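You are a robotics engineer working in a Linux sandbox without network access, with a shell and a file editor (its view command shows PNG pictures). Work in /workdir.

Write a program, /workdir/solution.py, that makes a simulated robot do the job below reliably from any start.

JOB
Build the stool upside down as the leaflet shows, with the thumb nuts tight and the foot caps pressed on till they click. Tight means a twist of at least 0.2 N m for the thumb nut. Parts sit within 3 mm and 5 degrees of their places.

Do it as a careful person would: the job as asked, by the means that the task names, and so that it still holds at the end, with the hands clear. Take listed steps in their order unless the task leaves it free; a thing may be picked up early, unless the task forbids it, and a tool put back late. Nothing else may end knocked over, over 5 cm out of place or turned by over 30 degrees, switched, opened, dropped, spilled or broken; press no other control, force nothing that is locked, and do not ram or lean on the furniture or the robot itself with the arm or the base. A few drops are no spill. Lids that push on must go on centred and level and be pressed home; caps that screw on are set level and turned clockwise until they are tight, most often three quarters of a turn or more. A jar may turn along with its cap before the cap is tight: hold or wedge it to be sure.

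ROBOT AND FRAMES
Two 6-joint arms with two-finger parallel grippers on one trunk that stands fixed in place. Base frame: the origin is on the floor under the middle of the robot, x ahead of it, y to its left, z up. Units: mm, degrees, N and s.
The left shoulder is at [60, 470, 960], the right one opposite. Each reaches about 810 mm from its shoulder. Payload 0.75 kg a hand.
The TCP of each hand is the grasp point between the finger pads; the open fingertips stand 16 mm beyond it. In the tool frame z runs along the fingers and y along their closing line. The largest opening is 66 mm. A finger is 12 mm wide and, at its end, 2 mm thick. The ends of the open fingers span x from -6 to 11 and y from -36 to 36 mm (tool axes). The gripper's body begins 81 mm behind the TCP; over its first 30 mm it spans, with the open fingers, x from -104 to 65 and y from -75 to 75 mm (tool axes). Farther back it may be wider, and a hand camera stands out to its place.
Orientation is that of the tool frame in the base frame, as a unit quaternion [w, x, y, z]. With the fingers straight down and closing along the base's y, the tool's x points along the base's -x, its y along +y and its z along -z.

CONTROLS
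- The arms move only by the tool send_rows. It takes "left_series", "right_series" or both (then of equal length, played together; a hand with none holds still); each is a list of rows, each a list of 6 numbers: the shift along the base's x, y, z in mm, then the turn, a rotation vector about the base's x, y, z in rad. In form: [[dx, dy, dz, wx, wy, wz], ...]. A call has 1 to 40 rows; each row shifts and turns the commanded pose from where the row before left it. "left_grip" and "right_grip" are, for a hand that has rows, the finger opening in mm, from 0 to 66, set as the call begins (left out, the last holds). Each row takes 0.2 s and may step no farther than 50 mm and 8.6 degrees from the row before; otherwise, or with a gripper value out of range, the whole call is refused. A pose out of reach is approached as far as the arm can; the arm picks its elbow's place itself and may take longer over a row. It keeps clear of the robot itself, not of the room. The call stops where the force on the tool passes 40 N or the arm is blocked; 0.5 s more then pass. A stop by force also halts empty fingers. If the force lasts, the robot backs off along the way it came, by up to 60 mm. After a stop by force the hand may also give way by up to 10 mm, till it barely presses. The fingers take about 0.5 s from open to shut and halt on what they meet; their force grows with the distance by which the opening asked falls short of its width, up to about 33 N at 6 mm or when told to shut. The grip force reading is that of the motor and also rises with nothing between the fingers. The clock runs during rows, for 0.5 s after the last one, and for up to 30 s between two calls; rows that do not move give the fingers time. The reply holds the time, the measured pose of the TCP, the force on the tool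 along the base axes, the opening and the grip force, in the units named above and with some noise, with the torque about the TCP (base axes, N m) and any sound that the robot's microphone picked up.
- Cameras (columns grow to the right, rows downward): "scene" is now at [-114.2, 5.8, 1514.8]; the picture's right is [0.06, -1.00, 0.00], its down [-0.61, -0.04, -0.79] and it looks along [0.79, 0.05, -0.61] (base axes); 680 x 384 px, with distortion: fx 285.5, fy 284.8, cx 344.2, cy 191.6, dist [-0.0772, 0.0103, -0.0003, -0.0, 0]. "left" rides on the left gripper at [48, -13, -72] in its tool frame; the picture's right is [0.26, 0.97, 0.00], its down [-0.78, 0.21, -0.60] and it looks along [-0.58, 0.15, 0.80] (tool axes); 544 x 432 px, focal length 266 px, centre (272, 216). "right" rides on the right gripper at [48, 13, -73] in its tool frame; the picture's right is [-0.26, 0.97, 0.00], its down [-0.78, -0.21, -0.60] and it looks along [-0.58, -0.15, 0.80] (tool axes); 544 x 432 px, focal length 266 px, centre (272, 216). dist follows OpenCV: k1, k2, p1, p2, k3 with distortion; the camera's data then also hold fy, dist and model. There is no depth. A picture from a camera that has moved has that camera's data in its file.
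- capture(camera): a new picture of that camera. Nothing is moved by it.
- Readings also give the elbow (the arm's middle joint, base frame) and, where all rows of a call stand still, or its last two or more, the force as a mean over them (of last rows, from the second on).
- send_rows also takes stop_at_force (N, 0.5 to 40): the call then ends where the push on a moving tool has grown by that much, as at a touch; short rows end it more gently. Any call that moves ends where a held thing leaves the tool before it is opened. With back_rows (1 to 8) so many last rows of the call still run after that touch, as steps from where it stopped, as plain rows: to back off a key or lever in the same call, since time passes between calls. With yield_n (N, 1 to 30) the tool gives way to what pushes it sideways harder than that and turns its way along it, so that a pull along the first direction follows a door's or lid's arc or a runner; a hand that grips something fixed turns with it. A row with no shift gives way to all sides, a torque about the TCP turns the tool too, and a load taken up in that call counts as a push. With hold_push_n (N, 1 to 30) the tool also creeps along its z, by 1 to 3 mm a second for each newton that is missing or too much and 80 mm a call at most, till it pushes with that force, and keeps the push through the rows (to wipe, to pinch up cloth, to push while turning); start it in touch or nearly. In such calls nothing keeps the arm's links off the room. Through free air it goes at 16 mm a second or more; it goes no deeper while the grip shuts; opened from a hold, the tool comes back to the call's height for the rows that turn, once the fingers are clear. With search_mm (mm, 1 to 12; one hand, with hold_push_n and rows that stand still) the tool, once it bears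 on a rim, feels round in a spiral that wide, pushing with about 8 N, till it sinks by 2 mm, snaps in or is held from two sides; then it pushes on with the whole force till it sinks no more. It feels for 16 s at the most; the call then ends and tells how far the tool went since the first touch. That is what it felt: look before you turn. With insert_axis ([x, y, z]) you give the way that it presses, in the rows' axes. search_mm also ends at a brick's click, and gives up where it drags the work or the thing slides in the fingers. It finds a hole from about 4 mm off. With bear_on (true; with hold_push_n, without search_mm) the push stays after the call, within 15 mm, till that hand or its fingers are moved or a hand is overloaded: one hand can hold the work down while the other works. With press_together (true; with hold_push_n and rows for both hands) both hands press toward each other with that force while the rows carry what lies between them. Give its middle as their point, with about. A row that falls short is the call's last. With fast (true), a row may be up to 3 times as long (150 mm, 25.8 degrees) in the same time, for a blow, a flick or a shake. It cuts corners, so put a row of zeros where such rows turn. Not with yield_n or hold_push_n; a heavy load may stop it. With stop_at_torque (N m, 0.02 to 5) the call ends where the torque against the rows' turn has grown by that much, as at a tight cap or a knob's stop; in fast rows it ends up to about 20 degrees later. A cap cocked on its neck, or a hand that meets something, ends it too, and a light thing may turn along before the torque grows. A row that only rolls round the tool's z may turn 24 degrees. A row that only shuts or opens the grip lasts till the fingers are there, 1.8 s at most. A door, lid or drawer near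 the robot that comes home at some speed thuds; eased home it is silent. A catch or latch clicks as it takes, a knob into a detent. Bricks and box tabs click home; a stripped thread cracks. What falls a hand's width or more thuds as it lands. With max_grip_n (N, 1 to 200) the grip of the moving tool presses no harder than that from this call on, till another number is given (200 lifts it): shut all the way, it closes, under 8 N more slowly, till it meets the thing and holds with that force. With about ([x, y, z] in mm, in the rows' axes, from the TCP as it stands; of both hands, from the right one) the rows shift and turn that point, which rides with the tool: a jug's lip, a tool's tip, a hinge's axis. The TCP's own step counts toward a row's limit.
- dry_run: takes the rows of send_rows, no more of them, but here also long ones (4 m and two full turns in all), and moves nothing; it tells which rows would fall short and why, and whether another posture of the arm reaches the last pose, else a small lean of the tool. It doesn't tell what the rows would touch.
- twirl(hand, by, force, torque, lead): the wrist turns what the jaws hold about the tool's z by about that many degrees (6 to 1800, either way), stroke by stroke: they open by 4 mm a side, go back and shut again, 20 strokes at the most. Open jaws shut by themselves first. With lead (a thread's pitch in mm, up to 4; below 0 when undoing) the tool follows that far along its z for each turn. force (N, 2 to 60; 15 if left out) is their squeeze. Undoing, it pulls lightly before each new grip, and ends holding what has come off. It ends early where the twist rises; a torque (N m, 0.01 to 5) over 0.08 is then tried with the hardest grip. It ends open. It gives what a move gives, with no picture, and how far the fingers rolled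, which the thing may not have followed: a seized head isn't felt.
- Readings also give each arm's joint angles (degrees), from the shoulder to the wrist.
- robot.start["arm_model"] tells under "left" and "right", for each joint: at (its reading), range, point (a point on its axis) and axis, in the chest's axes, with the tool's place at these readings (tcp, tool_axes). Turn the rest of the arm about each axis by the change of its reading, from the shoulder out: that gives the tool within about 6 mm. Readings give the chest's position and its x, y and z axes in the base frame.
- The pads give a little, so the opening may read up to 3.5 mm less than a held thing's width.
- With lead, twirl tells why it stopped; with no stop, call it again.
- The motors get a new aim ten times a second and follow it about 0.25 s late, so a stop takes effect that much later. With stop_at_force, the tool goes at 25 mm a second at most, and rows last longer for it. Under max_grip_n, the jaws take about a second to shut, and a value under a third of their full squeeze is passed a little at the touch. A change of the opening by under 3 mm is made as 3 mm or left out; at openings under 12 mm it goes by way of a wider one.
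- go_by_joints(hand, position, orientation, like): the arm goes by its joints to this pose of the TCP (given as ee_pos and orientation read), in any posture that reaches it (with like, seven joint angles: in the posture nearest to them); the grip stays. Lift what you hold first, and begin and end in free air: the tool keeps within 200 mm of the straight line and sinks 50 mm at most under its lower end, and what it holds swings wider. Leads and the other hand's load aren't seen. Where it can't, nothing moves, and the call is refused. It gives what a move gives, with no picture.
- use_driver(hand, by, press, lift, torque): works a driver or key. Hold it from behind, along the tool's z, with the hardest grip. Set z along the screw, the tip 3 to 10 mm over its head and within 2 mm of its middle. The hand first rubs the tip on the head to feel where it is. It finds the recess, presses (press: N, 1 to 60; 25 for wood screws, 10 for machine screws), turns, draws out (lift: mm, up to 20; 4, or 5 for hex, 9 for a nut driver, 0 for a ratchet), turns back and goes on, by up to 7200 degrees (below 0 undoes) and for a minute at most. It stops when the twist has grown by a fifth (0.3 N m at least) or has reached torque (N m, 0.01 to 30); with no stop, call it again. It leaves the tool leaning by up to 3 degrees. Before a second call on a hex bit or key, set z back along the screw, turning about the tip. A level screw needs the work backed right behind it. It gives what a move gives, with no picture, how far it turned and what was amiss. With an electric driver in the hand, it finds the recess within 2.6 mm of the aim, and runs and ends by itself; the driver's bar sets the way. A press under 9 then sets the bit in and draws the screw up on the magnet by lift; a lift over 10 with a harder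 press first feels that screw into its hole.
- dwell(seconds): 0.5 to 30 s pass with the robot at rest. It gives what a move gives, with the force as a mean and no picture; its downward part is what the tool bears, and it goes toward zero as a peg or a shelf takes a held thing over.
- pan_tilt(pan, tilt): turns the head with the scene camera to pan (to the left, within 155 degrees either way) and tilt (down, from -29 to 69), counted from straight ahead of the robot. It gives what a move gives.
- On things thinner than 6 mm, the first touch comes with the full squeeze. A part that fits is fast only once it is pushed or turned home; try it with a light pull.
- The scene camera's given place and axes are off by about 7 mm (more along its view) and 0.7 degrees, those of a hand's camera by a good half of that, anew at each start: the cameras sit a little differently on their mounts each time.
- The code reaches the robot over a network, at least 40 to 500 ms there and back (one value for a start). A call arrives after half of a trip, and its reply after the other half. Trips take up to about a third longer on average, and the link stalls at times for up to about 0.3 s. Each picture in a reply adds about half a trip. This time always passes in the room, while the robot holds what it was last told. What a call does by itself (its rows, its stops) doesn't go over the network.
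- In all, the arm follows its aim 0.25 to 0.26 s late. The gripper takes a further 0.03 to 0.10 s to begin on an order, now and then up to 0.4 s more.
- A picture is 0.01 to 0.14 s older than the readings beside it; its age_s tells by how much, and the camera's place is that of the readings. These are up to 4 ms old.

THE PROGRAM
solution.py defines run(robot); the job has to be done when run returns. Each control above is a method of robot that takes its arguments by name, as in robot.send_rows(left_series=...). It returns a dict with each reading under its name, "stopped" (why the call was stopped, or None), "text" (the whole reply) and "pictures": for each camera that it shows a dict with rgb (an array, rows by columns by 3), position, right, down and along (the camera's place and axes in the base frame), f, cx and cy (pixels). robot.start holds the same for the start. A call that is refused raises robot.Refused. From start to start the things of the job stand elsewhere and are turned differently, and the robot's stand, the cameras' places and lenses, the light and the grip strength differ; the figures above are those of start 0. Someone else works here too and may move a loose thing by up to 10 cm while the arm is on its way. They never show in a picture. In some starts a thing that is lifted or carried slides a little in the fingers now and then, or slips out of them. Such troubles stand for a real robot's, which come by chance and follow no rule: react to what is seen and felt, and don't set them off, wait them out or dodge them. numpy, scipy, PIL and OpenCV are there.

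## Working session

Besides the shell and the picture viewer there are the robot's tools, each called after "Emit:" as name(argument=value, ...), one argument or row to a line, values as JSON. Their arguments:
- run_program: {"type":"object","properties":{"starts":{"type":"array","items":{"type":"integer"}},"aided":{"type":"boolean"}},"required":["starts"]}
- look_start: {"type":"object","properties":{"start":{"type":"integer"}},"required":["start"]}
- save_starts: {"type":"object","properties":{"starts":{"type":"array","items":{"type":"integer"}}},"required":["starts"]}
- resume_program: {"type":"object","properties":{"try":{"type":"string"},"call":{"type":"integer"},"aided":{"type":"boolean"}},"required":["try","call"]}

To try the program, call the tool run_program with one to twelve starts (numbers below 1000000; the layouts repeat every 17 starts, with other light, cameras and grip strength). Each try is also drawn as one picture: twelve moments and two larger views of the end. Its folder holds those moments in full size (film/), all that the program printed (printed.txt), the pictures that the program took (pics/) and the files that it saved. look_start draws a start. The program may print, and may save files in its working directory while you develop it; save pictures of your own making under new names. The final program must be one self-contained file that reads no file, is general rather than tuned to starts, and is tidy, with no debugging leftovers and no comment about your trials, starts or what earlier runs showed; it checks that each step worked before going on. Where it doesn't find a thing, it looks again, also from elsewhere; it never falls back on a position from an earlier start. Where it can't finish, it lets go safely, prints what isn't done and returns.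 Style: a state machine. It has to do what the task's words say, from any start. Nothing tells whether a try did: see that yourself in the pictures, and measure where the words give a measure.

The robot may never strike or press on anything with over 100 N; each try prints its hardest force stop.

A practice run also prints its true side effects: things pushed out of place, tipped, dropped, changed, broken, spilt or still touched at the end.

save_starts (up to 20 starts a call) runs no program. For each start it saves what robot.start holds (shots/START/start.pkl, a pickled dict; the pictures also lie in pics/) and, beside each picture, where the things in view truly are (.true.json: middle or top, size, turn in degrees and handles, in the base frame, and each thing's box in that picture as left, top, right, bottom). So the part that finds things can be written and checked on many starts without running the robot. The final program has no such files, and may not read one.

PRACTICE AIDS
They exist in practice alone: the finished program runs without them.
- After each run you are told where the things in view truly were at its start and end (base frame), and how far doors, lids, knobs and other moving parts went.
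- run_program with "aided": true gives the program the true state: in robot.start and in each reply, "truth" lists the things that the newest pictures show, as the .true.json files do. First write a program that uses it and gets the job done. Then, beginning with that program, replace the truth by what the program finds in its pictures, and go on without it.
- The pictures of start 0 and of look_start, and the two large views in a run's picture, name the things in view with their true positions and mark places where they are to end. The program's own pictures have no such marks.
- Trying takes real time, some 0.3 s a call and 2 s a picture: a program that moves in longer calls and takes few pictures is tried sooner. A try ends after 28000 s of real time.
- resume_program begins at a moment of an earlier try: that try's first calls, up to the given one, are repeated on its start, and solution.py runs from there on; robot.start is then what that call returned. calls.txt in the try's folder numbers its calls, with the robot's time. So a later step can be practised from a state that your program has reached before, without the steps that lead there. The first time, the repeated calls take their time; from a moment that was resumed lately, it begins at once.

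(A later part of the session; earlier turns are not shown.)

```bash
cd /workdir; cat src/j_cell.py src/f_find.py
```

```text
# ---------------------------------------------------------------- moving and looking

FINE = spread((0.4, 0.4, 1.5), 0.8)
CREEP = np.r_[0.4, 0.1, 0.4, np.radians([0.3, 1, 0.3])]


class Cell:
    """The robot, its moves and its pictures."""

    def __init__(self, robot):
        self.robot, self.world = robot, World()
        self.belief = self.world.belief
        self.arms = [Arm(name, robot.start, self.belief) for name in SIDES]
        self.head, self.heard, self.picture, self.support = None, "", None, {}

    def take_in(self, reply):
        for arm in self.arms:
            arm.read(reply)
        self.heard += "".join(line for line in reply["text"].splitlines() if line.startswith("heard"))
        return reply

    def heard_click(self):
        return "snap" in self.heard or "click" in self.heard

    def aim_anew(self, arm, q=None):
        """Sets the arm's command outright, by default so that it rests where it is."""
        q = arm.q if q is None else q
        arm.aim = q - arm.band(q)[0]
        tool = Links(arm.shoulder, arm.aim).tool
        x, y, z, w = Rotation.from_matrix(tool.r).as_quat().tolist()
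        self.take_in(self.robot.go_by_joints(hand=arm.name, position=tool.t.tolist(), orientation=[w, x, y, z],
                                             like=np.insert(arm.aim * arm.signs, 2, 0).tolist()))

    def play(self, arm, rows, grip=None, **options):
        """Sends rows to one arm and returns the reply."""
        if grip is not None:
            options[arm.name + "_grip"] = float(np.clip(grip, 0, 66))
        for first in range(0, len(rows), 40):
            reply = self.take_in(self.robot.send_rows(**{arm.name + "_series": rows[first:first + 40]}, **options))
            if reply["stopped"] or "out of reach" in reply["text"]:
                reply["stopped"] = reply["stopped"] or "out of reach"
                self.aim_anew(arm)
                break
        return reply

    def send(self, arm, aims, grip=None):
        """Leads the command through these aims."""
        stopped = self.play(arm, arm.rows(aims), grip)["stopped"]
        if stopped and "blocked" in stopped and arm.load > 3 and not arm.sliding and arm.burden(arm.q) > arm.strength - 0.8:
            arm.strength = min(arm.strength, arm.burden(arm.q) - 0.3)
        if stopped:
            raise Upset(stopped)

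    def follow(self, arm, path, grip=None, free=True):
        """Takes the joints through these angles, one set for each row."""
        path = arm.within_strength(path)
        if past_ends(np.array(path), -1).any():
            raise Upset("out of reach")
        aims = arm.aims_along(path)
        before = ([arm.q] + path)[max(len(path) - 3, 0)]
        arm.ripple[:], arm.parked = 0, False
        self.send(arm, aims + aims[-1:], grip)
        dbg("  follow", arm.name[0], len(path), "miss", arm.q - path[-1], "F", arm.force)  #DBG
        if free and abs(arm.q - path[-1]).max() > 4:
            self.aim_anew(arm)
            raise Upset("the arm was held up")
        if free:
            arm.learn(before + arm.q - path[-1] if len(path) > 1 else before, 0.25)

    def nudge(self, arm, shift, free=True):
        """Shifts the command without turning it, which the motors follow more finely."""
        before = arm.q
        aim = solve_joints(arm.shoulder, Links(arm.shoulder, arm.aim).tool.shifted(shift), arm.aim)
        if np.isnan(aim).any():
            raise Upset("out of reach")
        self.send(arm, [aim, aim])
        if free:
            arm.learn(before, 0.0)

    def line(self, arm, goal, step=20.0, grip=None, free=True):
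        """Moves the tool straight to this pose, easing in at the end."""
        start, q, path = arm.place, arm.q, []
        twist = goal.minus(start)
        count = int(1.5 * max(np.linalg.norm(twist[:3]) / step, np.linalg.norm(twist[3:]) * 250 / step)) + 1
        for share in np.sin(np.arange(1, count + 1) / count * np.pi / 2):
            q = arm.joints_for(start.nudged(twist * share), q)
            path.append(q)
        self.follow(arm, path, grip, free)

    def slide(self, arm, goal):
        """Slides what the arm holds over the table, which bears the weight that the shoulder cannot."""
        arm.sliding = True
        try:
            self.line(arm, goal * arm.held.pose.inv, 9, free=False)
        finally:
            arm.sliding = False

    def travel(self, arm, goal, grip=None):
        """Takes the tool to this pose round whatever is in the way, with the other arm parked."""
        for other in self.arms:
            if other is not arm:
                self.park(other)
        self._go(arm, goal, grip)

    def park(self, arm):
        if not arm.parked:
            self._go(arm, Pose(about(2, 20 * arm.side) @ DOWN, (300, 600 * arm.side, 1060)))
            arm.parked = True

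    def _go(self, arm, goal, grip=None):
        held, beads = arm.held, hand_beads(arm, max(arm.width, grip or 0))
        upright = held.pose.r[:, 2] if held and held.kind is LEG and held.place.lean < 15 else None
        if held:
            beads = np.vstack([beads, thing_beads(held.kind, held.pose)])
        route = Route(self.world, arm, arm.joints_for(goal, None), beads, upright)
        dbg("  route", arm.name[0], "to", goal.t, "q", route.q[-1].round(), "length %.0f least gap %.1f" % (route.steps.sum(), route.gaps.min()))  #DBG
        if route.gaps.min() < min(route.gaps[0], route.gaps[-1], 2) - 1:
            raise Upset("no free way")
        self.follow(arm, route.path(32 if upright is not None else 48), grip)

    def steer(self, arm, frame, move, tolerance, free=True):
        """Makes a small move with a frame on the tool."""
        now = arm.place * frame
        shift, expected = arm.shift_for(now.t, move, tolerance)
        if not free or abs((expected - move) / tolerance).max() < 0.85:
            self.nudge(arm, shift, free)
            dbg("  nudge", D(move), "by", shift, "exp", D(expected), "got", D((arm.place * frame).minus(now)))  #DBG
        else:
            rates = arm.true_links(arm.q)[0].rates(now.t) / tolerance[:, None]
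            turns = np.linalg.solve(rates.T @ rates + 0.5 * np.eye(6), rates.T @ (move / tolerance))
            if turns[1] < 0 and arm.pinned(arm.q):
                rates[:, 1] = 0
                turns = np.linalg.solve(rates.T @ rates + 0.5 * np.eye(6), rates.T @ (move / tolerance))
            self.follow(arm, [arm.q + turns])
            dbg("  joints", D(move), "got", D((arm.place * frame).minus(now)))  #DBG

    def settle(self, arm, frame, goal, tolerance, tries=5):
        """Brings a frame on the tool to its goal. Returns the miss, in tolerances."""
        for _ in range(tries):
            miss = goal.minus(arm.place * frame)
            if np.all(abs(miss) < tolerance):
                break
            self.steer(arm, frame, miss, tolerance)
        return abs(goal.minus(arm.place * frame) / tolerance).max()

    def feel_in(self, arm, frame, goal):
        """Sinks the mouth of a hole over what is to go into it, whose top is at the goal. Tells whether it seems to be in."""
        touches = 0
        for _ in range(16):
            now = arm.place * frame
            move = np.r_[goal.t - now.t, 0, 0, 0]
            height, aside, pent = -move[2], np.linalg.norm(move[:2]), arm.pent_up(now.t)[2]
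            dbg("  feel", D(now.minus(goal)), "pent", arm.pent_up(now.t))  #DBG
            touches += height < 0.3 or pent < -1.5 and height < 2
            if height < -2.8 or touches > 5:
                break
            if pent < -1.5 and height < 1.2 or pent < -4:
                move[2] = min(-3 - pent, 0)
            elif aside > (0.6 if height > 0.3 else 1.4):
                move[2] = -max(0.4 * (height - 1), 0.3)
            else:
                move[2] = -height - 4
            self.steer(arm, frame, move, FINE, free=False)
        return height < -2.8

    def search_in(self, arm, force):
        """Lets the arm feel round for the way in, and press down with this force. Tells whether it found it."""
        stopped = self.play(arm, [[0.0] * 6] * 3, hold_push_n=force, search_mm=4, insert_axis=[0, 0, -1])["stopped"]
        if not stopped:
            self.aim_anew(arm)
        return bool(stopped)

    def lower(self, arm, frame, goal, press=0.0):
        """Lowers a frame on the tool to its goal, or till so much of the way is pent up, or till it sinks no more."""
        heights = [np.inf] * 5
        for _ in range(14):
            now = arm.place * frame
            move = np.r_[goal.t - now.t, 0, 0, 0]
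            height, pent = -move[2], -arm.pent_up(now.t)[2]
            dbg("  lower", D(now.minus(goal)), "pent", arm.pent_up(now.t), "F", arm.force)  #DBG
            stalled = heights[-3 if height < 2.5 else -5] - height < 0.6
            if stalled or pent > (press if height < 1.5 else press + 5) or height < (-2.5 if press else 0.8):
                break
            heights.append(height)
            move[2] = -np.clip(max(height, 0) + 1.3 * press - pent, 1.5, 7)
            self.steer(arm, frame, move, FINE, free=False)

    def push(self, arm, point, force):
        """Presses straight down with a point of the tool, from where the arm stands."""
        arm.load, arm.load_at = -force, point
        middle, slack = arm.band(arm.q)
        arm.load = 0.0
        aim = arm.q - middle + slack * (0, 0.5, 0, 0, 0, 0)
        self.send(arm, [arm.aim + (aim - arm.aim) * share for share in (0.4, 0.7, 1, 1)])

    def grip(self, arm, width):
        self.send(arm, [arm.aim] * 3, width)

    def look(self, arm, reach=400.0):
        """Takes a picture with the hand's camera and learns from it. Returns the support of the things in it."""
        picture = arm.develop(self.robot.capture(camera=arm.name)["pictures"][arm.name])
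        before = arm.place, arm.held and arm.held.pose  #DBG
        if arm.held:
            self.belief.loosen(arm.held, CREEP, GRIP)
        support = self.world.study(picture, arm.camera, reach)
        if support.get(arm.held, 1) < 0.55:
            support[arm.held] = self.world.find_in_hand(picture, arm, HANDLING[arm.held.kind].play, support[arm.held])
        dbg("  look", arm.name[0], D(arm.place.minus(before[0])), " ".join("%s %.2f" % (t.kind.name[:4], s) for t, s in support.items()), *(("| held", support.get(arm.held), D(arm.held.pose.minus(before[1]))) if arm.held else ()))  #DBG
        dbg_look(self, picture, list(support), support)  #DBG
        self.picture, self.support = picture, support
        return support

    def overlook(self):
        """Takes a picture of the whole table with the head's camera and learns from it."""
        if self.head is None:
            self.take_in(self.robot.pan_tilt(pan=0, tilt=52))
        picture = Picture(self.robot.capture(camera="scene")["pictures"]["scene"])
        if self.head is None:
            self.head = Thing(picture.given)
            self.belief.add(self.head, spread(5, 0.5))
            self.world.chart(picture)
        picture.pose = self.head.place
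        for arm in self.arms:
            links = arm.true_links(arm.q)[0]
            block = grid(*[(-1, 1)] * 3)
            for ends, radius in (((links.shoulder, links.elbow), 55), ((links.elbow, links.wrist), 45)):
                picture.cover(picture.blocked, np.vstack([end + radius * block for end in ends]))
            picture.cover(picture.blocked, arm.place(np.vstack([grid((-104, 65), (-75, 75), (-200, -80)), grid([3], (-40, 40), [16])])))
        support = self.world.study(picture, self.head, 1500)
        dbg("  overlook", " ".join("%s %.2f" % (t.kind.name[:4], s) for t, s in support.items()))  #DBG
        dbg_look(self, picture, list(support), support)  #DBG
        return picture


# ---------------------------------------------------------------- spotting things in a picture

def tint(picture, paint, points):
    """From 1 where the picture shows this paint at these points to -1 where it shows another; 0 where it can't tell."""
    pixels = picture.project(points)
    shade = read_at(picture.paint[paint], pixels) * (read_at(picture.claimed, pixels) == 0)
    return np.clip(3 * shade - 1, -1, 1) * picture.shows(pixels)


def claim(picture, things, margin=1):
    """Sets aside the pixels that these things account for."""
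    picture.claimed[:] = 0
    for thing in things:
        for box in thing.kind.boxes:
            picture.cover(picture.claimed, thing.place(grid(*box)), margin)


def likeness(picture, kind, pose):
    """How well the colours in the picture suit a thing at this pose, up to 1."""
    return (tint(picture, kind.paint, pose(kind.inside)).mean(-1) - tint(picture, kind.paint, pose(kind.outside)).mean(-1)) / 2


def contrast(picture, kind, near, poses, reach):
    """For each of many poses near one, how well the colour changes across the thing's outline, within so many pixels."""
    total = np.zeros(poses.t.shape[:-1])
    for paint, points, normals in Edges(picture, kind.shape, near, 2, step=5.0).rims:
        pixels = picture.project(poses(points))
        inner, outer = (read_at(picture.shade(paint, reach / 2.5), pixels + side * reach * normals / 2) for side in (-1, 1))
        total += np.sum((inner - outer) * picture.shows(pixels), -1)
    return total


def hunt(picture, things, moves, low, high):
    """Of the moves made from numbers between these bounds, the one after which the things' outlines suit the picture best."""
    dice, found = np.random.default_rng(0), Pose()
    tries = dice.uniform(low, high, (3000, len(low)))
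    for reach in (9, 6, 4, 2.5):
        moved = moves(tries)
        best = np.argsort(-sum(contrast(picture, t.kind, found * t.place, moved * t.place, reach) for t in things))[:int(8 * reach)]
        found = moved[best[0]]
        tries = np.clip(dice.normal(tries[dice.choice(best, 1500)], reach * np.subtract(high, low) / 200), low, high)
    return found


def shine(picture, kind, pose):
    """How much lighter than its surroundings a thing at this pose is, as a logarithm."""
    inside, outside = (np.median(read_at(picture.grey, picture.project(pose(points)))) for points in (kind.inside, kind.outside))
    return math.log(inside / outside)


def spot(picture, kind, area, level, least):
    """Likely poses of upright things of this kind in an area (x0, x1, y0, y1) at this height, the likeliest first."""
    probes = np.vstack([kind.inside, kind.outside])
    weights = np.r_[np.full(len(kind.inside), 0.5 / len(kind.inside)), np.full(len(kind.outside), -0.5 / len(kind.outside))]
    radius = np.linalg.norm(probes[:, :2], axis=1).max()
    step = float(np.clip(radius / 30, 2.5, 5))
    pad = int(radius / step) + 1
    xs, ys = (np.arange(low - pad * step, high + pad * step, step) for low, high in np.reshape(area, (2, 2)))
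    floor = np.stack(np.meshgrid(xs, ys, [level], indexing="ij"), -1)[:, :, 0]
    layers = {z: tint(picture, kind.paint, floor + z * Z).astype(np.float32) for z in np.unique(probes[:, 2])}
    rows, columns = len(xs) - 2 * pad, len(ys) - 2 * pad
    yaws = np.arange(0, kind.period, math.degrees(2 * step / radius)) if radius > 40 else np.zeros(1)
    best, best_yaw = np.full((2, rows, columns), -1, np.float32)
    for yaw in yaws:
        places = np.round(probes @ about(2, yaw).T[:, :2] / step).astype(int) + pad
        total = np.zeros((rows, columns), np.float32)
        for (i, j), z, weight in zip(places, probes[:, 2], weights.tolist()):
            total += weight * layers[z][i:i + rows, j:j + columns]
        best_yaw[total > best] = yaw
        best = np.maximum(best, total)
    found = []
    apart = 1.4 * np.min(np.ptp(kind.corners, axis=0)[:2]) / 2 + 4
    for i, j in sorted(np.argwhere((best == ndimage.maximum_filter(best, 5)) & (best > least)), key=lambda k: -best[tuple(k)]):
        pose = Pose.flat(*floor[i + pad, j + pad], best_yaw[i, j])
        if all(np.linalg.norm(pose.t - other.t) > apart for other in found):
            found.append(pose)
    return found


def fit_alone(picture, kind, pose, sigmas, screens=(), pivot=None):
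    """Fits one shape, free by so much in the pivot's frame, to a picture whose camera is known.
    Returns its pose, its support, and how close the fit is."""
    start, pivot = pose, pivot or Pose(None, pose.t)
    root = np.linalg.inv(carried(pivot.r, pose.t - pivot.t) * np.maximum(sigmas, 1e-5))
    prior = root.T @ root
    for reach in (5, 3, 2, 2):
        edges = Edges(picture, kind.shape, pose, reach, screens, 2.0)
        if edges.expected < 12 or len(edges.points) < 5:
            return pose, 0.0, 0.0
        for scale in (0.5, 0.3):
            normal, pull = edges.equations(picture, pose, reach * scale)
            pose = pose.nudged(-np.linalg.solve(normal + prior, pull + prior @ pose.minus(start)))
    closeness = np.sum(np.sqrt(edges.weight) * np.exp(-(edges.misfit(picture, pose) / (0.6 * edges.slack)) ** 2)) / edges.expected
    return pose, edges.support(picture, pose), closeness


def blots(picture, kind, level):
    """The middles, at this height, of the unclaimed patches of a small thing's paint that are not too large or small for it."""
    mask = (picture.paint[kind.paint] > 0.45) & (picture.claimed == 0) & (picture.blocked == 0)
    _, _, stats, pixels = cv2.connectedComponentsWithStats(cv2.morphologyEx(mask.astype(np.uint8), cv2.MORPH_OPEN, np.ones((2, 2))))
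    points = picture.on_level(pixels[1:], level)
    scale = picture.pose.inv(points)[:, 2] / picture.f
    areas, spans = stats[1:, cv2.CC_STAT_AREA] * scale ** 2, stats[1:, 2:4].max(1) * scale
    return points[(areas > (25 if kind is WASHER else 130)) & (spans > 11) & (spans < 75)]


def centre_of_blot(pictures, kind, near):
    """The point near this one at which all the pictures show an unclaimed patch of the thing's paint."""
    points, score = near + grid(range(-24, 25, 2), range(-24, 25, 2), range(-20, 31, 2)), 0
    for picture in pictures:
        size = picture.f * kind.radius / np.linalg.norm(near - picture.pose.t)
        paint = picture.paint[kind.paint] * (picture.claimed == 0) * (picture.blocked == 0)
        inner, outer = (cv2.GaussianBlur(paint.astype(np.float32), (0, 0), share * size) for share in (0.4, 1.1))
        score += read_at(inner - outer, picture.project(points))
    return points[np.argmax(score)]


def size_up(pictures, kind, centre, screens):
    """The way in which a small thing most likely lies about this point: how close it fits, its support and its pose."""
    found = []
    for stances in kind.stances:
        tries = []
        for stance in stances:
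            place = Pose(stance, centre) * Pose(None, -kind.middle)
            moved = place.shifted(grid(*[range(-4, 5, 2)] * 3))
            score = sum(contrast(picture, kind, place, moved, 4) for picture in pictures)
            tries.append((score.max(), Pose(stance, moved.t[np.argmax(score)])))
        for _, place in sorted(tries, key=lambda option: -option[0])[:12]:
            fits = [fit_alone(picture, kind, place, spread(1.2, 0, 5), screens, Pose(None, place(kind.middle))) for picture in pictures]
            place = place.nudged(np.mean([fit[0].minus(place) for fit in fits], 0) * (1, 1, 1, 0, 0, 1))
            unusual = round(place.lean) % 90 > 0
            found.append((np.mean([fit[2] for fit in fits]) - 0.02 * unusual, np.mean([fit[1] for fit in fits]), place))
    size_up.all = sorted(found, key=lambda option: -option[0])  #DBG
    return max(found, key=lambda option: option[0])


def hole_depth(picture, pose):
    """How much darker the middle of a nut's top is than the face around it."""
    ring, middle = (read_at(picture.paint["dark"], picture.project(pose(along(circle(r), NUT_TOP, 12)))) for r in (8, 1.2))
    return np.percentile(middle, 70) - np.percentile(ring, 75)


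def coarse_turn(picture, things, reach):
    """The turn of the camera, of so many degrees at most, after which the colours suit these things best; and if they do."""
    best = np.zeros(3)
    for step in (reach / 5, reach / 20):
        turns = best + np.radians(step) * grid(*[range(-5, 6)] * 3)
        moved = Pose(turn(turns).swapaxes(-1, -2), picture.pose.t) * Pose(None, -picture.pose.t)
        score = sum(likeness(picture, t.kind, moved * t.place) * len(t.kind.inside) for t in things)
        best = turns[np.argmax(score - 150 * np.sum(turns ** 2, 1))]
    return best, score.max() > 30


def table_outline(picture):
    """The lines that bound the green table top, each as its outward normal and offset."""
    green = ((picture.paint["green"] > 0.5) & ~picture.bluish & (picture.grey > 0.3 * picture.level)).astype(np.uint8)
    _, labels, stats, _ = cv2.connectedComponentsWithStats(cv2.morphologyEx(green, cv2.MORPH_OPEN, np.ones((5, 5))))
    areas = stats[1:, cv2.CC_STAT_AREA]
    pixels = np.argwhere(np.isin(labels, 1 + np.flatnonzero(areas > 0.3 * areas.max())))[:, ::-1]
    hull = cv2.convexHull(pixels.astype(np.int32))[:, 0]
    return spatial.ConvexHull(picture.on_level(hull, TABLE_Z)[:, :2]).equations


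def grain(picture, seat):
    """Above zero where the wood's grain runs along the seat's x, below where it runs along its y."""
    marks = np.arange(-120.0, 121, 3)
    pixels = picture.project(seat(grid(marks, marks, [SEAT_TOP]))).reshape(len(marks), -1, 2)
    shade = cv2.GaussianBlur(read_at(picture.paint["dark"], pixels), (0, 0), 0.8)
    shown = ndimage.binary_erosion(picture.shows(pixels), iterations=3)
    if shown.sum() < 1000:
        return 0.0
    along_x, along_y = (np.median(abs(slope[shown])) for slope in np.gradient(shade))
    return np.log(along_y / along_x) * shown.mean()
```

```bash
cd /workdir; cat src/i_room.py src/b_pic.py src/c_fit.py
```

```text
# ---------------------------------------------------------------- keeping clear

ROBOT = Kind("robot", 0, [(-400, 190, -700, 700, 0, 835), (-60, 135, 400, 540, 835, 1020), (-60, 135, -540, -400, 835, 1020)])
BODY_BEADS = [*((0, y, -97, 19) for y in np.linspace(-58, 58, 7)), (-80, 0, -118, 31), (-42, 0, -120, 26), (35, 0, -103, 22),
              (0, 0, -135, 38), (0, 0, -170, 36), (0, 0, -200, 38)]
FOREARM_SHARES, FOREARM_RADIUS = np.linspace(0.12, 0.85, 7), 30.0
DETOURS = grid((0, 60, 130, 220), (-90, 0, 90), (0, 40, 90, 150, 220))


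def hand_beads(arm, width):
    """Spheres (x, y, z, radius) that fill the hand, in the tool's frame."""
    beads = [*BODY_BEADS, (48, -13 * arm.side, -83, 17)]
    for depth, side in itertools.product((1.3, 4.5, 9, 15, 22, 31, 42, 55, 70), (1, -1)):
        radius = 1.15 + 0.17 * depth
        for x in np.linspace(-1.9 - 0.363 * depth + radius, 8.2 + 0.2 * depth - radius, 3):
            beads.append((x, side * (width / 2 + 0.1 * depth + radius), 16.3 - depth, radius))
    return np.array(beads)


def thing_beads(kind, pose):
    """Spheres that fill a thing at this pose."""
    beads = []
    for box in kind.boxes:
        radius = np.ptp(box, axis=1).min() / 2
        axes = [np.linspace(low + radius, high - radius, math.ceil((high - low - 2 * radius) / 20) + 1) for low, high in box]
        beads += [(*point, radius) for point in pose(grid(*axes))]
    return np.array(beads)


def past_ends(q, margin):
    """Whether a joint is nearer to the end of its range than this."""
    return ~np.all((q > JOINT_LOW + margin) & (q < JOINT_HIGH - margin), -1)


def awkwardness(q):
    """The cost of a posture: stretched out, with the wrist straight, or near a joint's end."""
    cost = beyond(-q[..., 2], -50, 12) + beyond(-q[..., 2], -28, 1.5) + beyond(-q[..., 4], -35, 7) + beyond(abs(q[..., 3]), 70, 30)
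    cost += np.sum(beyond(q, JOINT_HIGH - 16, 4) + beyond(-q, -JOINT_LOW - 16, 4), -1)
    return np.where(np.isnan(cost), np.inf, cost)


class Room:
    """What stands in the way of an arm."""

    def __init__(self, solids, floor=-np.inf):
        self.solids, self.floor = solids, floor

    @staticmethod
    def of(world, without=None):
        standing = [(t.kind, t.place) for t in world.things if t is not without and not isinstance(t.bearer, Arm)]
        return Room([(ROBOT, Pose()), *standing], world.table.place.t[2])

    def gaps(self, points):
        """How far each point is from the nearest thing, 100 mm at most."""
        flat = points.reshape(-1, 3)
        gaps = np.minimum(flat[:, 2] - self.floor, 100)
        for kind, place in self.solids:
            corners = place(kind.corners)
            near = np.arange(len(flat))
            for axis in (2, 1, 0):
                values = flat[near, axis]
                near = near[(values > corners[:, axis].min() - 70) & (values < corners[:, axis].max() + 70)]
            local = place.inv(flat[near])[:, None]
            out = np.maximum(kind.boxes[..., 0] - local, local - kind.boxes[..., 1])
            gaps[near] = np.minimum(gaps[near], np.min(np.linalg.norm(np.maximum(out, 0), axis=2) + np.minimum(out.max(2), 0), 1))
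        return gaps.reshape(points.shape[:-1])

    def crowding(self, points, radii):
        """The cost of spheres lying nearer to things than is safe; the larger ones need more room."""
        want = 1.2 + 0.45 * radii
        short = np.max(1 - (self.gaps(points) - radii) / want, -1)
        return beyond(short, 0, 0.35) + beyond(short, 0.85, 0.05)

    def rate(self, arm, q, beads):
        """The cost of each posture, with the hand and the forearm among the things."""
        cost = awkwardness(q)
        fair = cost < 25
        cost[fair] += self.crowding(*arm_beads(arm, q[fair], beads))
        return cost


def arm_beads(arm, q, beads):
    """The centres and radii of the spheres of the hand and the forearm."""
    links = Links(arm.shoulder, q)
    forearm = links.wrist[..., None, :] + FOREARM_SHARES[:, None] * (links.elbow - links.wrist)[..., None, :]
    return np.concatenate([links.tool(beads[:, :3]), forearm], -2), np.r_[beads[:, 3], np.full(len(FOREARM_SHARES), FOREARM_RADIUS)]


class Route:
    """A way for an arm from where it is to a posture, by two points at most that are raised or drawn in."""

    def __init__(self, world, arm, goal, beads, upright=None):
        self.world, self.room, self.arm, self.beads, self.upright = world, Room.of(world), arm, beads, upright
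        start, goal = arm.q + arm.errors[OFFSETS], goal + arm.errors[OFFSETS]
        lowest = start[1] if arm.pinned(start) else -np.inf
        highest = max(goal[1], lowest) if arm.pinned(goal) else np.inf
        outs, ins = self._detours(start, lowest, highest), self._detours(goal, lowest, highest)
        leaving, arriving = self._cost(self._between(start, outs, 9)), self._cost(self._between(ins, goal, 9))
        tips = [Links(arm.shoulder, q).tool.t for q in (outs, ins)]
        least = leaving[:, None] + arriving + np.linalg.norm(tips[0][:, None] - tips[1], axis=2)
        best, corners = np.inf, (start, goal)
        for i, j in np.transpose(np.unravel_index(np.argsort(least, axis=None)[:400], least.shape)):
            if least[i, j] > 0.8 * best:
                break
            cost = leaving[i] + arriving[j] + self._cost(self._between(outs[i], ins[j], self._count(outs[i], ins[j], 3.0)))
            if cost < best:
                best, corners = cost, (start, outs[i], ins[j], goal)
        path = np.vstack([self._between(a, b, self._count(a, b, 1.0)) for a, b in zip(corners, corners[1:])])
        self.q = np.array(arm.within_strength(path - arm.errors[OFFSETS])) + arm.errors[OFFSETS]
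        self.steps, self.gaps = self._measure(self.q)

    def _detours(self, q, lowest, highest):
        shoulder = self.arm.shoulder
        tool = Links(shoulder, q).tool
        shifts = DETOURS[1:] @ about(2, heading(shoulder - tool.t)).T
        found = solve_joints(shoulder, Pose(np.tile(tool.r, (len(shifts), 1, 1)), tool.t + shifts), q)
        found = with_shoulder_at(shoulder, found, np.clip(found[:, 1], lowest, highest))
        found = found[awkwardness(found) < 12 + awkwardness(q)]
        return np.vstack([q, found[np.unique((found / 2).round(), axis=0, return_index=True)[1]]])

    @staticmethod
    def _count(a, b, degrees):
        return int(np.max(abs(b - a) * (1, 1, 1, 0.5, 0.5, 0.3)) / degrees) + 3

    def _between(self, a, b, count):
        """Postures from a to b, with the wrist turned so that what has to stay upright does."""
        q = a[..., None, :] + np.linspace(0, 1, count)[:, None] * (b - a)[..., None, :]
        if self.upright is None:
            return q
        links = Links(self.arm.shoulder, q)
        up = links.tool.r @ self.upright
        righting = unit(np.cross(up, Z)) * np.arccos(np.minimum(up[..., 2:], 1))
        r = turn(righting.reshape(-1, 3)).reshape(links.tool.r.shape) @ links.tool.r
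        righted = solve_joints(self.arm.shoulder, Pose(r, links.wrist + HAND * r[..., 2]), q)
        return np.where(np.isnan(righted), q, righted)

    def _measure(self, q):
        points, radii = arm_beads(self.arm, q, self.beads)
        return np.linalg.norm(np.diff(points, axis=-3), axis=-1).max(-1), np.min(self.room.gaps(points) - radii, -1)

    def _cost(self, q):
        steps, gaps = self._measure(q)
        readings = q - self.arm.errors[OFFSETS]
        danger = beyond(-gaps, -30, 10) + 8 * beyond(-gaps, -10, 3) + 0.2 * awkwardness(readings) + 100 * past_ends(readings, 6)
        if self.arm.held:
            load = Links(self.arm.shoulder, q).tool(self.arm.held.pose.t)
            danger += beyond(load[..., 2], TABLE_Z + 90, 70) + np.minimum(beyond(-self.world.inside_table(load), -80, 40), 6)
        beyond_strength = np.maximum(-np.diff(q[..., 1]), 0) * self.arm.pinned(q[..., 1:, :])
        return np.sum(steps * (1 + (danger[..., 1:] + danger[..., :-1]) / 2) + 2000 * beyond_strength, -1)

    def path(self, fastest):
        """The joint readings for each row: slow near things and at both ends."""
        way = np.r_[0, np.cumsum(self.steps)]
        speed = np.clip(10 + 0.9 * ndimage.minimum_filter1d(self.gaps, 9), 12, fastest)
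        speed = np.minimum(speed, 5 + np.sqrt(22 * np.minimum(way, way[-1] - way)))
        times = np.r_[0, np.cumsum(2 * self.steps / (speed[1:] + speed[:-1]))]
        marks = np.linspace(0, times[-1], int(times[-1]) + 2)[1:]
        return list(np.transpose([np.interp(marks, times, angles) for angles in self.q.T]) - self.arm.errors[OFFSETS])


# ---------------------------------------------------------------- pictures

TABLE_CHROMA = np.array([-0.17, -0.10])


class Picture:
    """A pinhole picture, with the likelihood of each material at each pixel."""

    def __init__(self, data, cast=None):
        self.f = float(data["f"])
        self.centre = np.array([data["cx"], data["cy"]]) - 0.5
        axes = np.array([data["right"], data["down"], data["along"]], float).T
        self.given = Pose(Rotation.from_matrix(axes).as_matrix(), data["position"])
        self.pose = self.given
        rgb = np.asarray(data["rgb"])
        self.size = np.array(rgb.shape[1::-1])
        if data.get("dist") is not None:
            lens = np.array([[self.f, 0, self.centre[0]], [0, data.get("fy", self.f), self.centre[1]], [0, 0, 1]])
            ideal = lens.copy()
            ideal[1, 1] = self.f
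            rgb = cv2.undistort(rgb, lens, np.asarray(data["dist"], float), None, ideal)
        self.rgb = rgb.astype(np.float32)
        self.smooth = cv2.GaussianBlur(self.rgb, (0, 0), 0.6)
        self.blocked, self.claimed = np.zeros((2,) + rgb.shape[:2], np.uint8)
        self.blurred = {}
        self._sort_colours(cast)

    def _sort_colours(self, cast):
        soft = cv2.GaussianBlur(self.rgb, (0, 0), 0.9) + 4
        chroma = np.log(soft[..., [0, 2]] / soft[..., 1:2])
        self.grey = soft.mean(2)
        guess = TABLE_CHROMA + ((0.0, -0.09) if cast is None else cast)
        lit = (self.grey > 45) & (chroma[..., 0] < guess[0] + 0.09)
        greens = chroma[lit & (np.linalg.norm(chroma - guess, axis=2) < 0.17)]
        self.cast = guess - TABLE_CHROMA
        if len(greens) > 4000:
            guess = np.median(greens, 0)
            self.cast = np.median(greens[np.linalg.norm(greens - guess, axis=1) < 0.07], 0) - TABLE_CHROMA
        red, blue = np.moveaxis(chroma - self.cast.astype(np.float32), 2, 0)
        green = sigmoid((-red - 0.075) / 0.02)
        self.bluish = blue > 0.08
        wood = sigmoid((red - 0.10) / 0.025) * sigmoid((red + 0.52 * blue) / 0.018)
        gold = sigmoid((-blue - 0.17) / 0.03) * sigmoid((red + 0.03) / 0.025) * (1 - wood)
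        neutral = np.clip(1 - green - wood - gold, 0, 1)
        self.level = float(np.percentile(self.grey[green > 0.5], 70)) if np.sum(green > 0.5) > 4000 else 110.0
        light = np.clip(np.log(4 * self.grey / self.level) / 1.5, 0, 1)
        hued = np.maximum(green, (wood + gold) * sigmoid((self.grey - 24) / 2))
        self.paint = {"green": green, "wood": wood, "gold": gold, "steel": neutral * (0.3 + 0.7 * light),
                      "black": (1 - hued) * (1 - 0.5 * light ** 2), "dark": -np.log(self.grey) / 1.2}

    def shade(self, paint, blur):
        if (paint, blur) not in self.blurred:
            self.blurred[paint, blur] = cv2.GaussianBlur(self.paint[paint], (0, 0), blur)
        return self.blurred[paint, blur]

    def project(self, points, pose=None):
        seen = (pose or self.pose).inv(points)
        return seen[..., :2] / np.maximum(seen[..., 2:], 1e-3) * self.f + self.centre

    def rays(self, pixels):
        flat = (np.asarray(pixels, float) - self.centre) / self.f
        return np.concatenate([flat, np.ones_like(flat[..., :1])], -1) @ self.pose.r.T

    def on_level(self, pixels, z):
        rays = self.rays(pixels)
        return self.pose.t + rays * ((z - self.pose.t[2]) / np.minimum(rays[..., 2:], -1e-3))

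    def shows(self, pixels, margin=3):
        inside = np.all((pixels > margin) & (pixels < self.size - 1 - margin), -1)
        return inside & (read_at(self.blocked, pixels) == 0)

    def cover(self, mask, corners, margin=2):
        """Marks in the mask what a convex thing with these corners covers."""
        seen = self.pose.inv(corners)
        if np.sum(seen[:, 2] > 5) < 3:
            return
        seen[:, 2] = np.maximum(seen[:, 2], 5)
        hull = cv2.convexHull(np.clip(self.project(self.pose(seen)), -2e4, 2e4).round().astype(np.int32))
        cv2.fillConvexPoly(mask, hull, 1)
        cv2.polylines(mask, [hull], True, 1, 2 * margin + 1)

    def seek(self, pixels, normals, outline, paint, reach):
        """How far along each normal the edge lies, and how far that is to be trusted."""
        steps = np.arange(-reach - 4, reach + 4.01, 0.5)
        line = pixels[:, None] + steps[None, :, None] * normals[:, None]
        across = normals[:, None, ::-1] * (0.9, -0.9)
        colour = sum(read_at(self.smooth, line + k * across) for k in (-1, 0, 1)) / 3
        slope = np.linalg.norm(np.gradient(colour, 0.5, axis=1), axis=2)
        strength = slope / np.sqrt(colour.mean(2) + 20)
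        inner = np.cumsum(read_at(self.paint[paint], line), 1)
        drop = np.zeros_like(inner)
        drop[:, 6:-6] = (2 * inner[:, 6:-6] - inner[:, :-12] - inner[:, 12:]) / 6
        peak = (slope >= np.roll(slope, 1, 1)) & (slope > np.roll(slope, -1, 1)) & (abs(steps) <= reach)
        clear = strength / (strength + 0.8)
        merit = np.where(outline[:, None], np.clip(drop - 0.12, 0, 0.6) / 0.6 * np.sqrt(clear), 0.7 * clear * (strength > 0.3))
        merit = merit * peak * (1 - 0.5 * (steps / reach) ** 2)
        best = np.clip(merit.argmax(1), 2, len(steps) - 3)
        rows = np.arange(len(pixels))
        before, top, after = (slope[rows, best + k] for k in (-2, 0, 2))
        shift = steps[best] + np.clip(0.5 * (after - before) / np.maximum(2 * top - before - after, 1e-6), -0.5, 0.5)
        usable = self.shows(pixels + normals * shift[:, None])
        return shift, merit[rows, best] * usable


def read_at(image, pixels):
    flat = np.asarray(pixels, np.float32).reshape(-1, 2)
    count = len(flat)
    padded = np.zeros((count // 1024 + 1, 1024, 2), np.float32)
    padded.reshape(-1, 2)[:count] = flat
    values = cv2.remap(image, padded, None, cv2.INTER_LINEAR, borderMode=cv2.BORDER_REPLICATE)
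    return values.reshape((-1,) + image.shape[2:])[:count].reshape(np.shape(pixels)[:-1] + image.shape[2:])


# ---------------------------------------------------------------- fitting shapes to pictures

class Edges:
    """Points on a shape's edges, each with the line in a picture on which it was found."""

    def __init__(self, picture, shape, pose, reach, screens=(), step=3.0):
        eye = pose.inv(picture.pose.t)
        found = [self._sample(part, eye, picture.f / step) for part in shape]
        self.part = np.concatenate([np.full(len(f[0]), k) for k, f in enumerate(found)])
        self.edge, self.along, self.points, tangents, self.outline = (np.concatenate(c) for c in zip(*found))
        world = pose(self.points)
        self.pixels = picture.project(world)
        keep = picture.shows(self.pixels) & (picture.pose.inv(world)[:, 2] > 15)
        for other, place in [(shape, pose), *screens]:
            index = np.flatnonzero(keep)
            local, other_eye = place.inv(world[index]), place.inv(picture.pose.t)
            for part in other:
                if isinstance(part, Solid):
                    keep[index[part.hides(local, other_eye)]] = False
        ahead = picture.project(pose(self.points + 0.05 * tangents))
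        normals = unit((ahead - self.pixels)[:, ::-1] * (1, -1))
        inward = np.array([part.centre for part in shape])[self.part] - self.points
        inward = picture.project(pose(self.points + 0.05 * unit(inward))) - self.pixels
        self.normals = normals * -np.sign(np.sum(normals * inward, 1))[:, None]
        self.shift, self.weight = np.zeros((2, len(world)))
        self.slack = np.maximum(0.55 * picture.f / np.linalg.norm(self.points - eye, axis=1), 1)
        self._keep(keep)
        paints = np.array([part.paint for part in shape])[self.part]
        for paint in np.unique(paints):
            k = paints == paint
            self.shift[k], self.weight[k] = picture.seek(self.pixels[k], self.normals[k], self.outline[k], paint, reach)
        self.expected = len(self.points)
        self.rims = [(paint, self.points[k], self.normals[k]) for paint in np.unique(paints) for k in [self.outline & (paints == paint)]]
        self._keep(self.weight > 0.05)
        self.pixels = self.pixels + self.normals * self.shift[:, None]

    @staticmethod
    def _sample(part, eye, density):
        index, outline = part.edges(eye)
        a, b = part.starts[index], part.ends[index]
        length = np.minimum(np.linalg.norm(unit(a - eye) - unit(b - eye), axis=1) * density, 60)
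        ends = np.cumsum(length)
        total = length.sum()
        count = max(int(total), min(int(2.5 * total), 20))
        marks = (np.arange(count) + 0.5) * total / max(count, 1)
        k = np.searchsorted(ends, marks)
        along = 1 - (ends[k] - marks) / length[k]
        return index[k], along, a[k] + along[:, None] * (b - a)[k], unit(b - a)[k], outline[k]

    def _keep(self, keep):
        for name in ("part", "edge", "along", "points", "outline", "pixels", "normals", "shift", "weight", "slack"):
            setattr(self, name, getattr(self, name)[keep])

    def misfit(self, picture, pose, camera=None):
        return np.sum((picture.project(pose(self.points), camera) - self.pixels) * self.normals, 1)

    def support(self, picture, pose):
        """The share of the edges in view that the picture bears out."""
        return np.sum((abs(self.misfit(picture, pose)) < self.slack) & (self.weight > 0.2)) / max(self.expected, 1)

    def equations(self, picture, pose, scale):
        """Normal equations for a shift and turn of the shape; a common thickening of its outline is left free."""
        world = pose(self.points)
        seen = picture.pose.inv(world)
        slope = np.c_[self.normals, -np.sum(self.normals * seen[:, :2], 1) / seen[:, 2]] * picture.f / seen[:, 2:]
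        slope = slope @ picture.pose.r.T
        rows = np.c_[slope, np.cross(world - pose.t, slope), self.outline]
        misfit = self.misfit(picture, pose)
        scale = np.maximum(scale, 0.44 * self.slack)
        weight = self.weight / (1 + (misfit / scale) ** 2) / (0.6 * np.maximum(scale, 0.5)) ** 2
        weight *= (1 + len(weight) / 12) ** -0.6
        normal, pull = rows.T @ (rows * weight[:, None]), rows.T @ (weight * misfit)
        share = normal[:6, 6] / (normal[6, 6] + 0.25 ** -2)
        return normal[:6, :6] - np.outer(share, normal[6, :6]), pull[:6] - share * pull[6]
```

```bash
cd /workdir; cat dev/x9.py dev/ed.py dev/build.py dev/views.py; sed -n 1,200p dev/harness.py | head -150
```

```text
# drop experiment
EARLY=False; DROP_KINDS=(NUT,CAP,WASHER,NUT,CAP)
_choose,_set_down=Job.choose,Job.set_down
def truth_near(p):
    T=[t for t in _S.truth if isinstance(t,dict)]
    return T
def choose(self):
    if not hasattr(self,'rng'): self.rng=np.random.default_rng(int(abs(self.arms[0].q[0]*1e4))); self.drops=0
    st=_choose(self)
    if st in (State.PICK,State.DRAW_SEAT) and not (self.move and self.move.tips) and (EARLY or st is State.PICK and self.move.thing.kind is WASHER):
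        kind=DROP_KINDS[self.drops%len(DROP_KINDS)]; self.drops+=1; self.moves=self.upsets=0
        ts=[t for t in self.world.of(kind) if t.loose]; last=[t for t in ts if t.clarity==np.inf]
        if not ts: return State.SEARCH
        self.move=self.planner.to_spot(min(last or ts,key=lambda t:least_cost(self.planner._takes(t)))); self.move.drop=True
        return State.PICK
    return st
def set_down(self):
    if not getattr(self.move,'drop',0): return _set_down(self)
    arm,thing,w,R=self.move.arm,self.move.thing,self.world,self.rng; room=Room.of(w)
    over=R.random()<0.6
    for _ in range(400):
        p=w.seat.place((*R.uniform(-110,110,2),SEAT_TOP)) if over else np.r_[R.uniform(330,620),R.uniform(-500,500),TABLE_Z]
        if w.inside_table(p)<110: continue
        tool=Pose(about(2,R.uniform(0,360))@about(1,R.uniform(-45,45))@DOWN,p+R.uniform(50,130)*Z)
        if room.rate(arm,solve_joints(arm.shoulder,tool)[None],hand_beads(arm,45)+(0,0,0,8))[0]<2: break
    else: return _set_down(self)
    self.cell.travel(arm,tool); self.cell.grip(arm,45); dbg('DROPPED',thing.kind.name,p,'lean %.0f'%thing.place.lean)
    raise Upset('dropped on purpose')
Job.choose,Job.set_down=choose,set_down
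def sub(p,*pairs):
    p='/workdir/src/'+p+'.py' if '/' not in p else p
    s=open(p).read()
    for a,b in pairs:
        assert s.count(a)==1,(p,a,s.count(a))
        s=s.replace(a,b)
    open(p,'w').write(s)
"""python3 dev/build.py final | dev [script.py] : writes solution.py"""
import sys,glob,re
src=''.join(open(f).read() for f in sorted(glob.glob('/workdir/src/[a-z]_*.py')))
if sys.argv[1]=='final':
    src=''.join(l for l in src.splitlines(True) if not l.rstrip().endswith('#DBG'))
else:
    src+=open('/workdir/dev/harness.py').read()
    for f in sys.argv[2:]: src+='\n'+(open(f).read() if f.endswith('.py') else f)
open('/workdir/solution.py','w').write(src); compile(src,'solution.py','exec'); print(len(src.splitlines()),'lines')
exec(open('/workdir/dev/lib.py').read())
import time
def load_view(f):
    g=globals()
    class U(pickle.Unpickler):
        def persistent_load(s,i): return None if i[0]=='robot' else g[i[1]] if i[0]=='g' else g[i[1]][i[2]]
    job,thing,pics,point,truth=U(open(f,'rb')).load(); P=[]
    for rgb,f_,c,pose,cast,blocked in pics:
        p=Picture(dict(f=f_,cx=c[0]+.5,cy=c[1]+.5,right=pose.r[:,0],down=pose.r[:,1],along=pose.r[:,2],position=pose.t,rgb=rgb),cast); p.blocked=blocked
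        job.world.traces(p,thing.kind); P.append(p)
    return job,thing,P,point,truth
def files(*runs): return [f for r in runs for f in sorted(glob.glob(f'/workdir/runs/{r}/views/*.pkl'),key=lambda f:(f.split('/')[-3],int(os.path.basename(f)[:-4])))]
def tag(f): return f.split('/')[-3][9:]+':'+os.path.basename(f)[:-4]
def crop(p,point,items=(),mm=24,size=168):
    c=p.project(point); h=mm*p.f/np.linalg.norm(point-p.pose.t); k=size/2/h
    up=p.project(point+Z)-c; a=math.atan2(up[0],-up[1]); R=np.array([[math.cos(a),-math.sin(a)],[math.sin(a),math.cos(a)]])/k
    A=np.c_[R,c-R@(size/2,size/2)]
    im=cv2.warpAffine(p.rgb,A,(size,size),flags=cv2.INTER_CUBIC|cv2.WARP_INVERSE_MAP); im=np.clip(255*(np.clip(im,0,255)/255)**.6,0,255).astype('uint8')
    for kind,pose in items:
        e=Edges(p,kind.shape,pose,2,(),2.); 
        eye=pose.inv(p.pose.t); pts=np.vstack([Edges._sample(part,eye,p.f/3)[2] for part in kind.shape])
        hid=np.zeros(len(pts),bool)
        for part in kind.shape:
            if isinstance(part,Solid): hid|=part.hides(pts,eye)
        for u in (p.project(pose(pts[~hid]))-A[:,2])@np.linalg.inv(R).T: cv2.circle(im,tuple(int(round(x)) for x in u),0,(0,255,255),-1)
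    return im
if __name__=='__main__' and sys.argv[0].endswith('views.py'):
    ims=[]
    for f in files(*sys.argv[1:]):
        job,thing,P,point,truth=load_view(f)
        if len(P)<2: continue
        c=centre_of_blot(P,thing.kind,point)
        row=np.hstack([crop(p,c,size=150) for p in P]+[np.zeros((150,150,3),'uint8')]*(3-len(P))); cv2.putText(row,tag(f)+' '+thing.kind.name,(2,12),0,.45,(255,255,0),1); ims.append(row)
    tile(ims[:27],'/tmp/m.png',3,False)

# ---- development harness (not part of the final program)
import pickle, builtins, time, sys, types, os, traceback
np.set_printoptions(precision=2,suppress=True,linewidth=250)
RESUME=None; STOP_AT=None
class _S: calls=0; pics=0; now=0.; truth=[]; looks=0; cpu=0.
def dbg(*a):
    with open('dbg.txt','a') as f: builtins.print('%4d %6.1f'%(_S.calls,_S.now),*a,file=f)
def extra(r): return [l for l in r['text'].split('\n') if l and not l.startswith(('left_','right_','time','chest','head','stops so far')) and 'joints allow a turn' not in l]
def dbg_look(cell,p,near,support):
    os.makedirs('looks',exist_ok=True)
    k=2; im=cv2.resize(np.clip(255*(p.rgb/255)**.75,0,255).astype('uint8'),None,fx=k,fy=k,interpolation=cv2.INTER_CUBIC)
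    for t in cell.world.things:
        if not t.shape: continue
        pts=[]
        for part in t.shape:
            pts.append(Edges._sample(part,t.place.inv(p.pose.t),p.f/5.)[2])
        W=t.place(np.vstack(pts)); W=W[p.pose.inv(W)[:,2]>15]
        if not len(W): continue
        u=p.project(W); u=((u[p.shows(u)]+.5)*k).astype(int); s=support.get(t)
        im[u[:,1],u[:,0]]=(255,255,255) if s is None else (0,255,255) if s>.45 else (255,0,255)
    cv2.putText(im,str(_S.calls),(5,25),0,.8,(255,255,0),2)
    cv2.imwrite('looks/%04d.jpg'%_S.calls,im[...,::-1],[cv2.IMWRITE_JPEG_QUALITY,88])
class Tap:
    def __init__(s,robot):
        s._r=robot; s.start=robot.start; s.Refused=robot.Refused; pickle.dump(robot.start,open('start.pkl','wb'))
    def __getattr__(s,name):
        if name.startswith('_'): raise AttributeError(name)
        f=getattr(s._r,name)
        def call(**kw):
            try: r=f(**kw)
            except s.Refused as e: _S.calls+=1; dbg('    >> REFUSED',name,e); raise
            _S.calls+=1; _S.now=r.get('time',_S.now)
            if r.get('truth'): _S.truth=r['truth']
            keep={k:v for k,v in r.items() if k!='pictures'}
            if name=='capture': keep['pictures']={c:{k:(cv2.imencode('.png',v)[1] if k=='rgb' and KEEP_PICS else None if k=='rgb' else v) for k,v in d.items()} for c,d in r['pictures'].items()}
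            with open('calls.pkl','ab') as fh: pickle.dump((_S.calls,name,kw,keep),fh)
            if name not in('capture','dry_run') and extra(r): dbg('    >>',name,extra(r))
            return r
        return call
KEEP_PICS=False
class _P(pickle.Pickler):
    def persistent_id(s,o):
        if isinstance(o,Tap): return ('robot',)
        if isinstance(o,type) and globals().get(o.__name__) is o and not o.__module__.startswith(('scipy','numpy')): return ('g',o.__name__)
        if isinstance(o,enum.Enum): return ('e',type(o).__name__,o.name)
        if isinstance(o,Kind): return ('g',next(k for k,v in globals().items() if v is o))
def save_state(obj,tag=''):
    os.makedirs('states',exist_ok=True)
    obj.cell.picture=None
    with open('states/%d.pkl'%_S.calls,'wb') as f: _P(f).dump((_S.calls,_S.now,obj))
    dbg('===',tag,'cpu %.0f'%time.process_time(),time.strftime('%H:%M:%S'))
    if STOP_AT and STOP_AT(obj): obj.state=State.GIVE_UP; obj.give_up=lambda:State.GIVE_UP
def save_views(job,thing,pictures,point):
    os.makedirs('views',exist_ok=True); job.cell.picture=None
    pics=[(p.rgb.astype('uint8'),p.f,p.centre,p.pose,p.cast,p.blocked) for p in pictures]
    with open('views/%d.pkl'%_S.calls,'wb') as f: _P(f).dump((job,thing,pics,point,_S.truth))
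def load_state(path,robot):
    class U(pickle.Unpickler):
        def persistent_load(s,i): return robot if i[0]=='robot' else globals()[i[1]] if i[0]=='g' else globals()[i[1]][i[2]]
    _S.calls,_S.now,obj=U(open(path,'rb')).load(); return obj
def resume(robot):
    exec(open('/workdir/dev/upgrade.py').read(),globals())
    job=upgrade(load_state(RESUME,robot))
    if 'PATCH' in globals(): PATCH(job)
    job.run()
def D(t): return t*[1,1,1,57.3,57.3,57.3]
```

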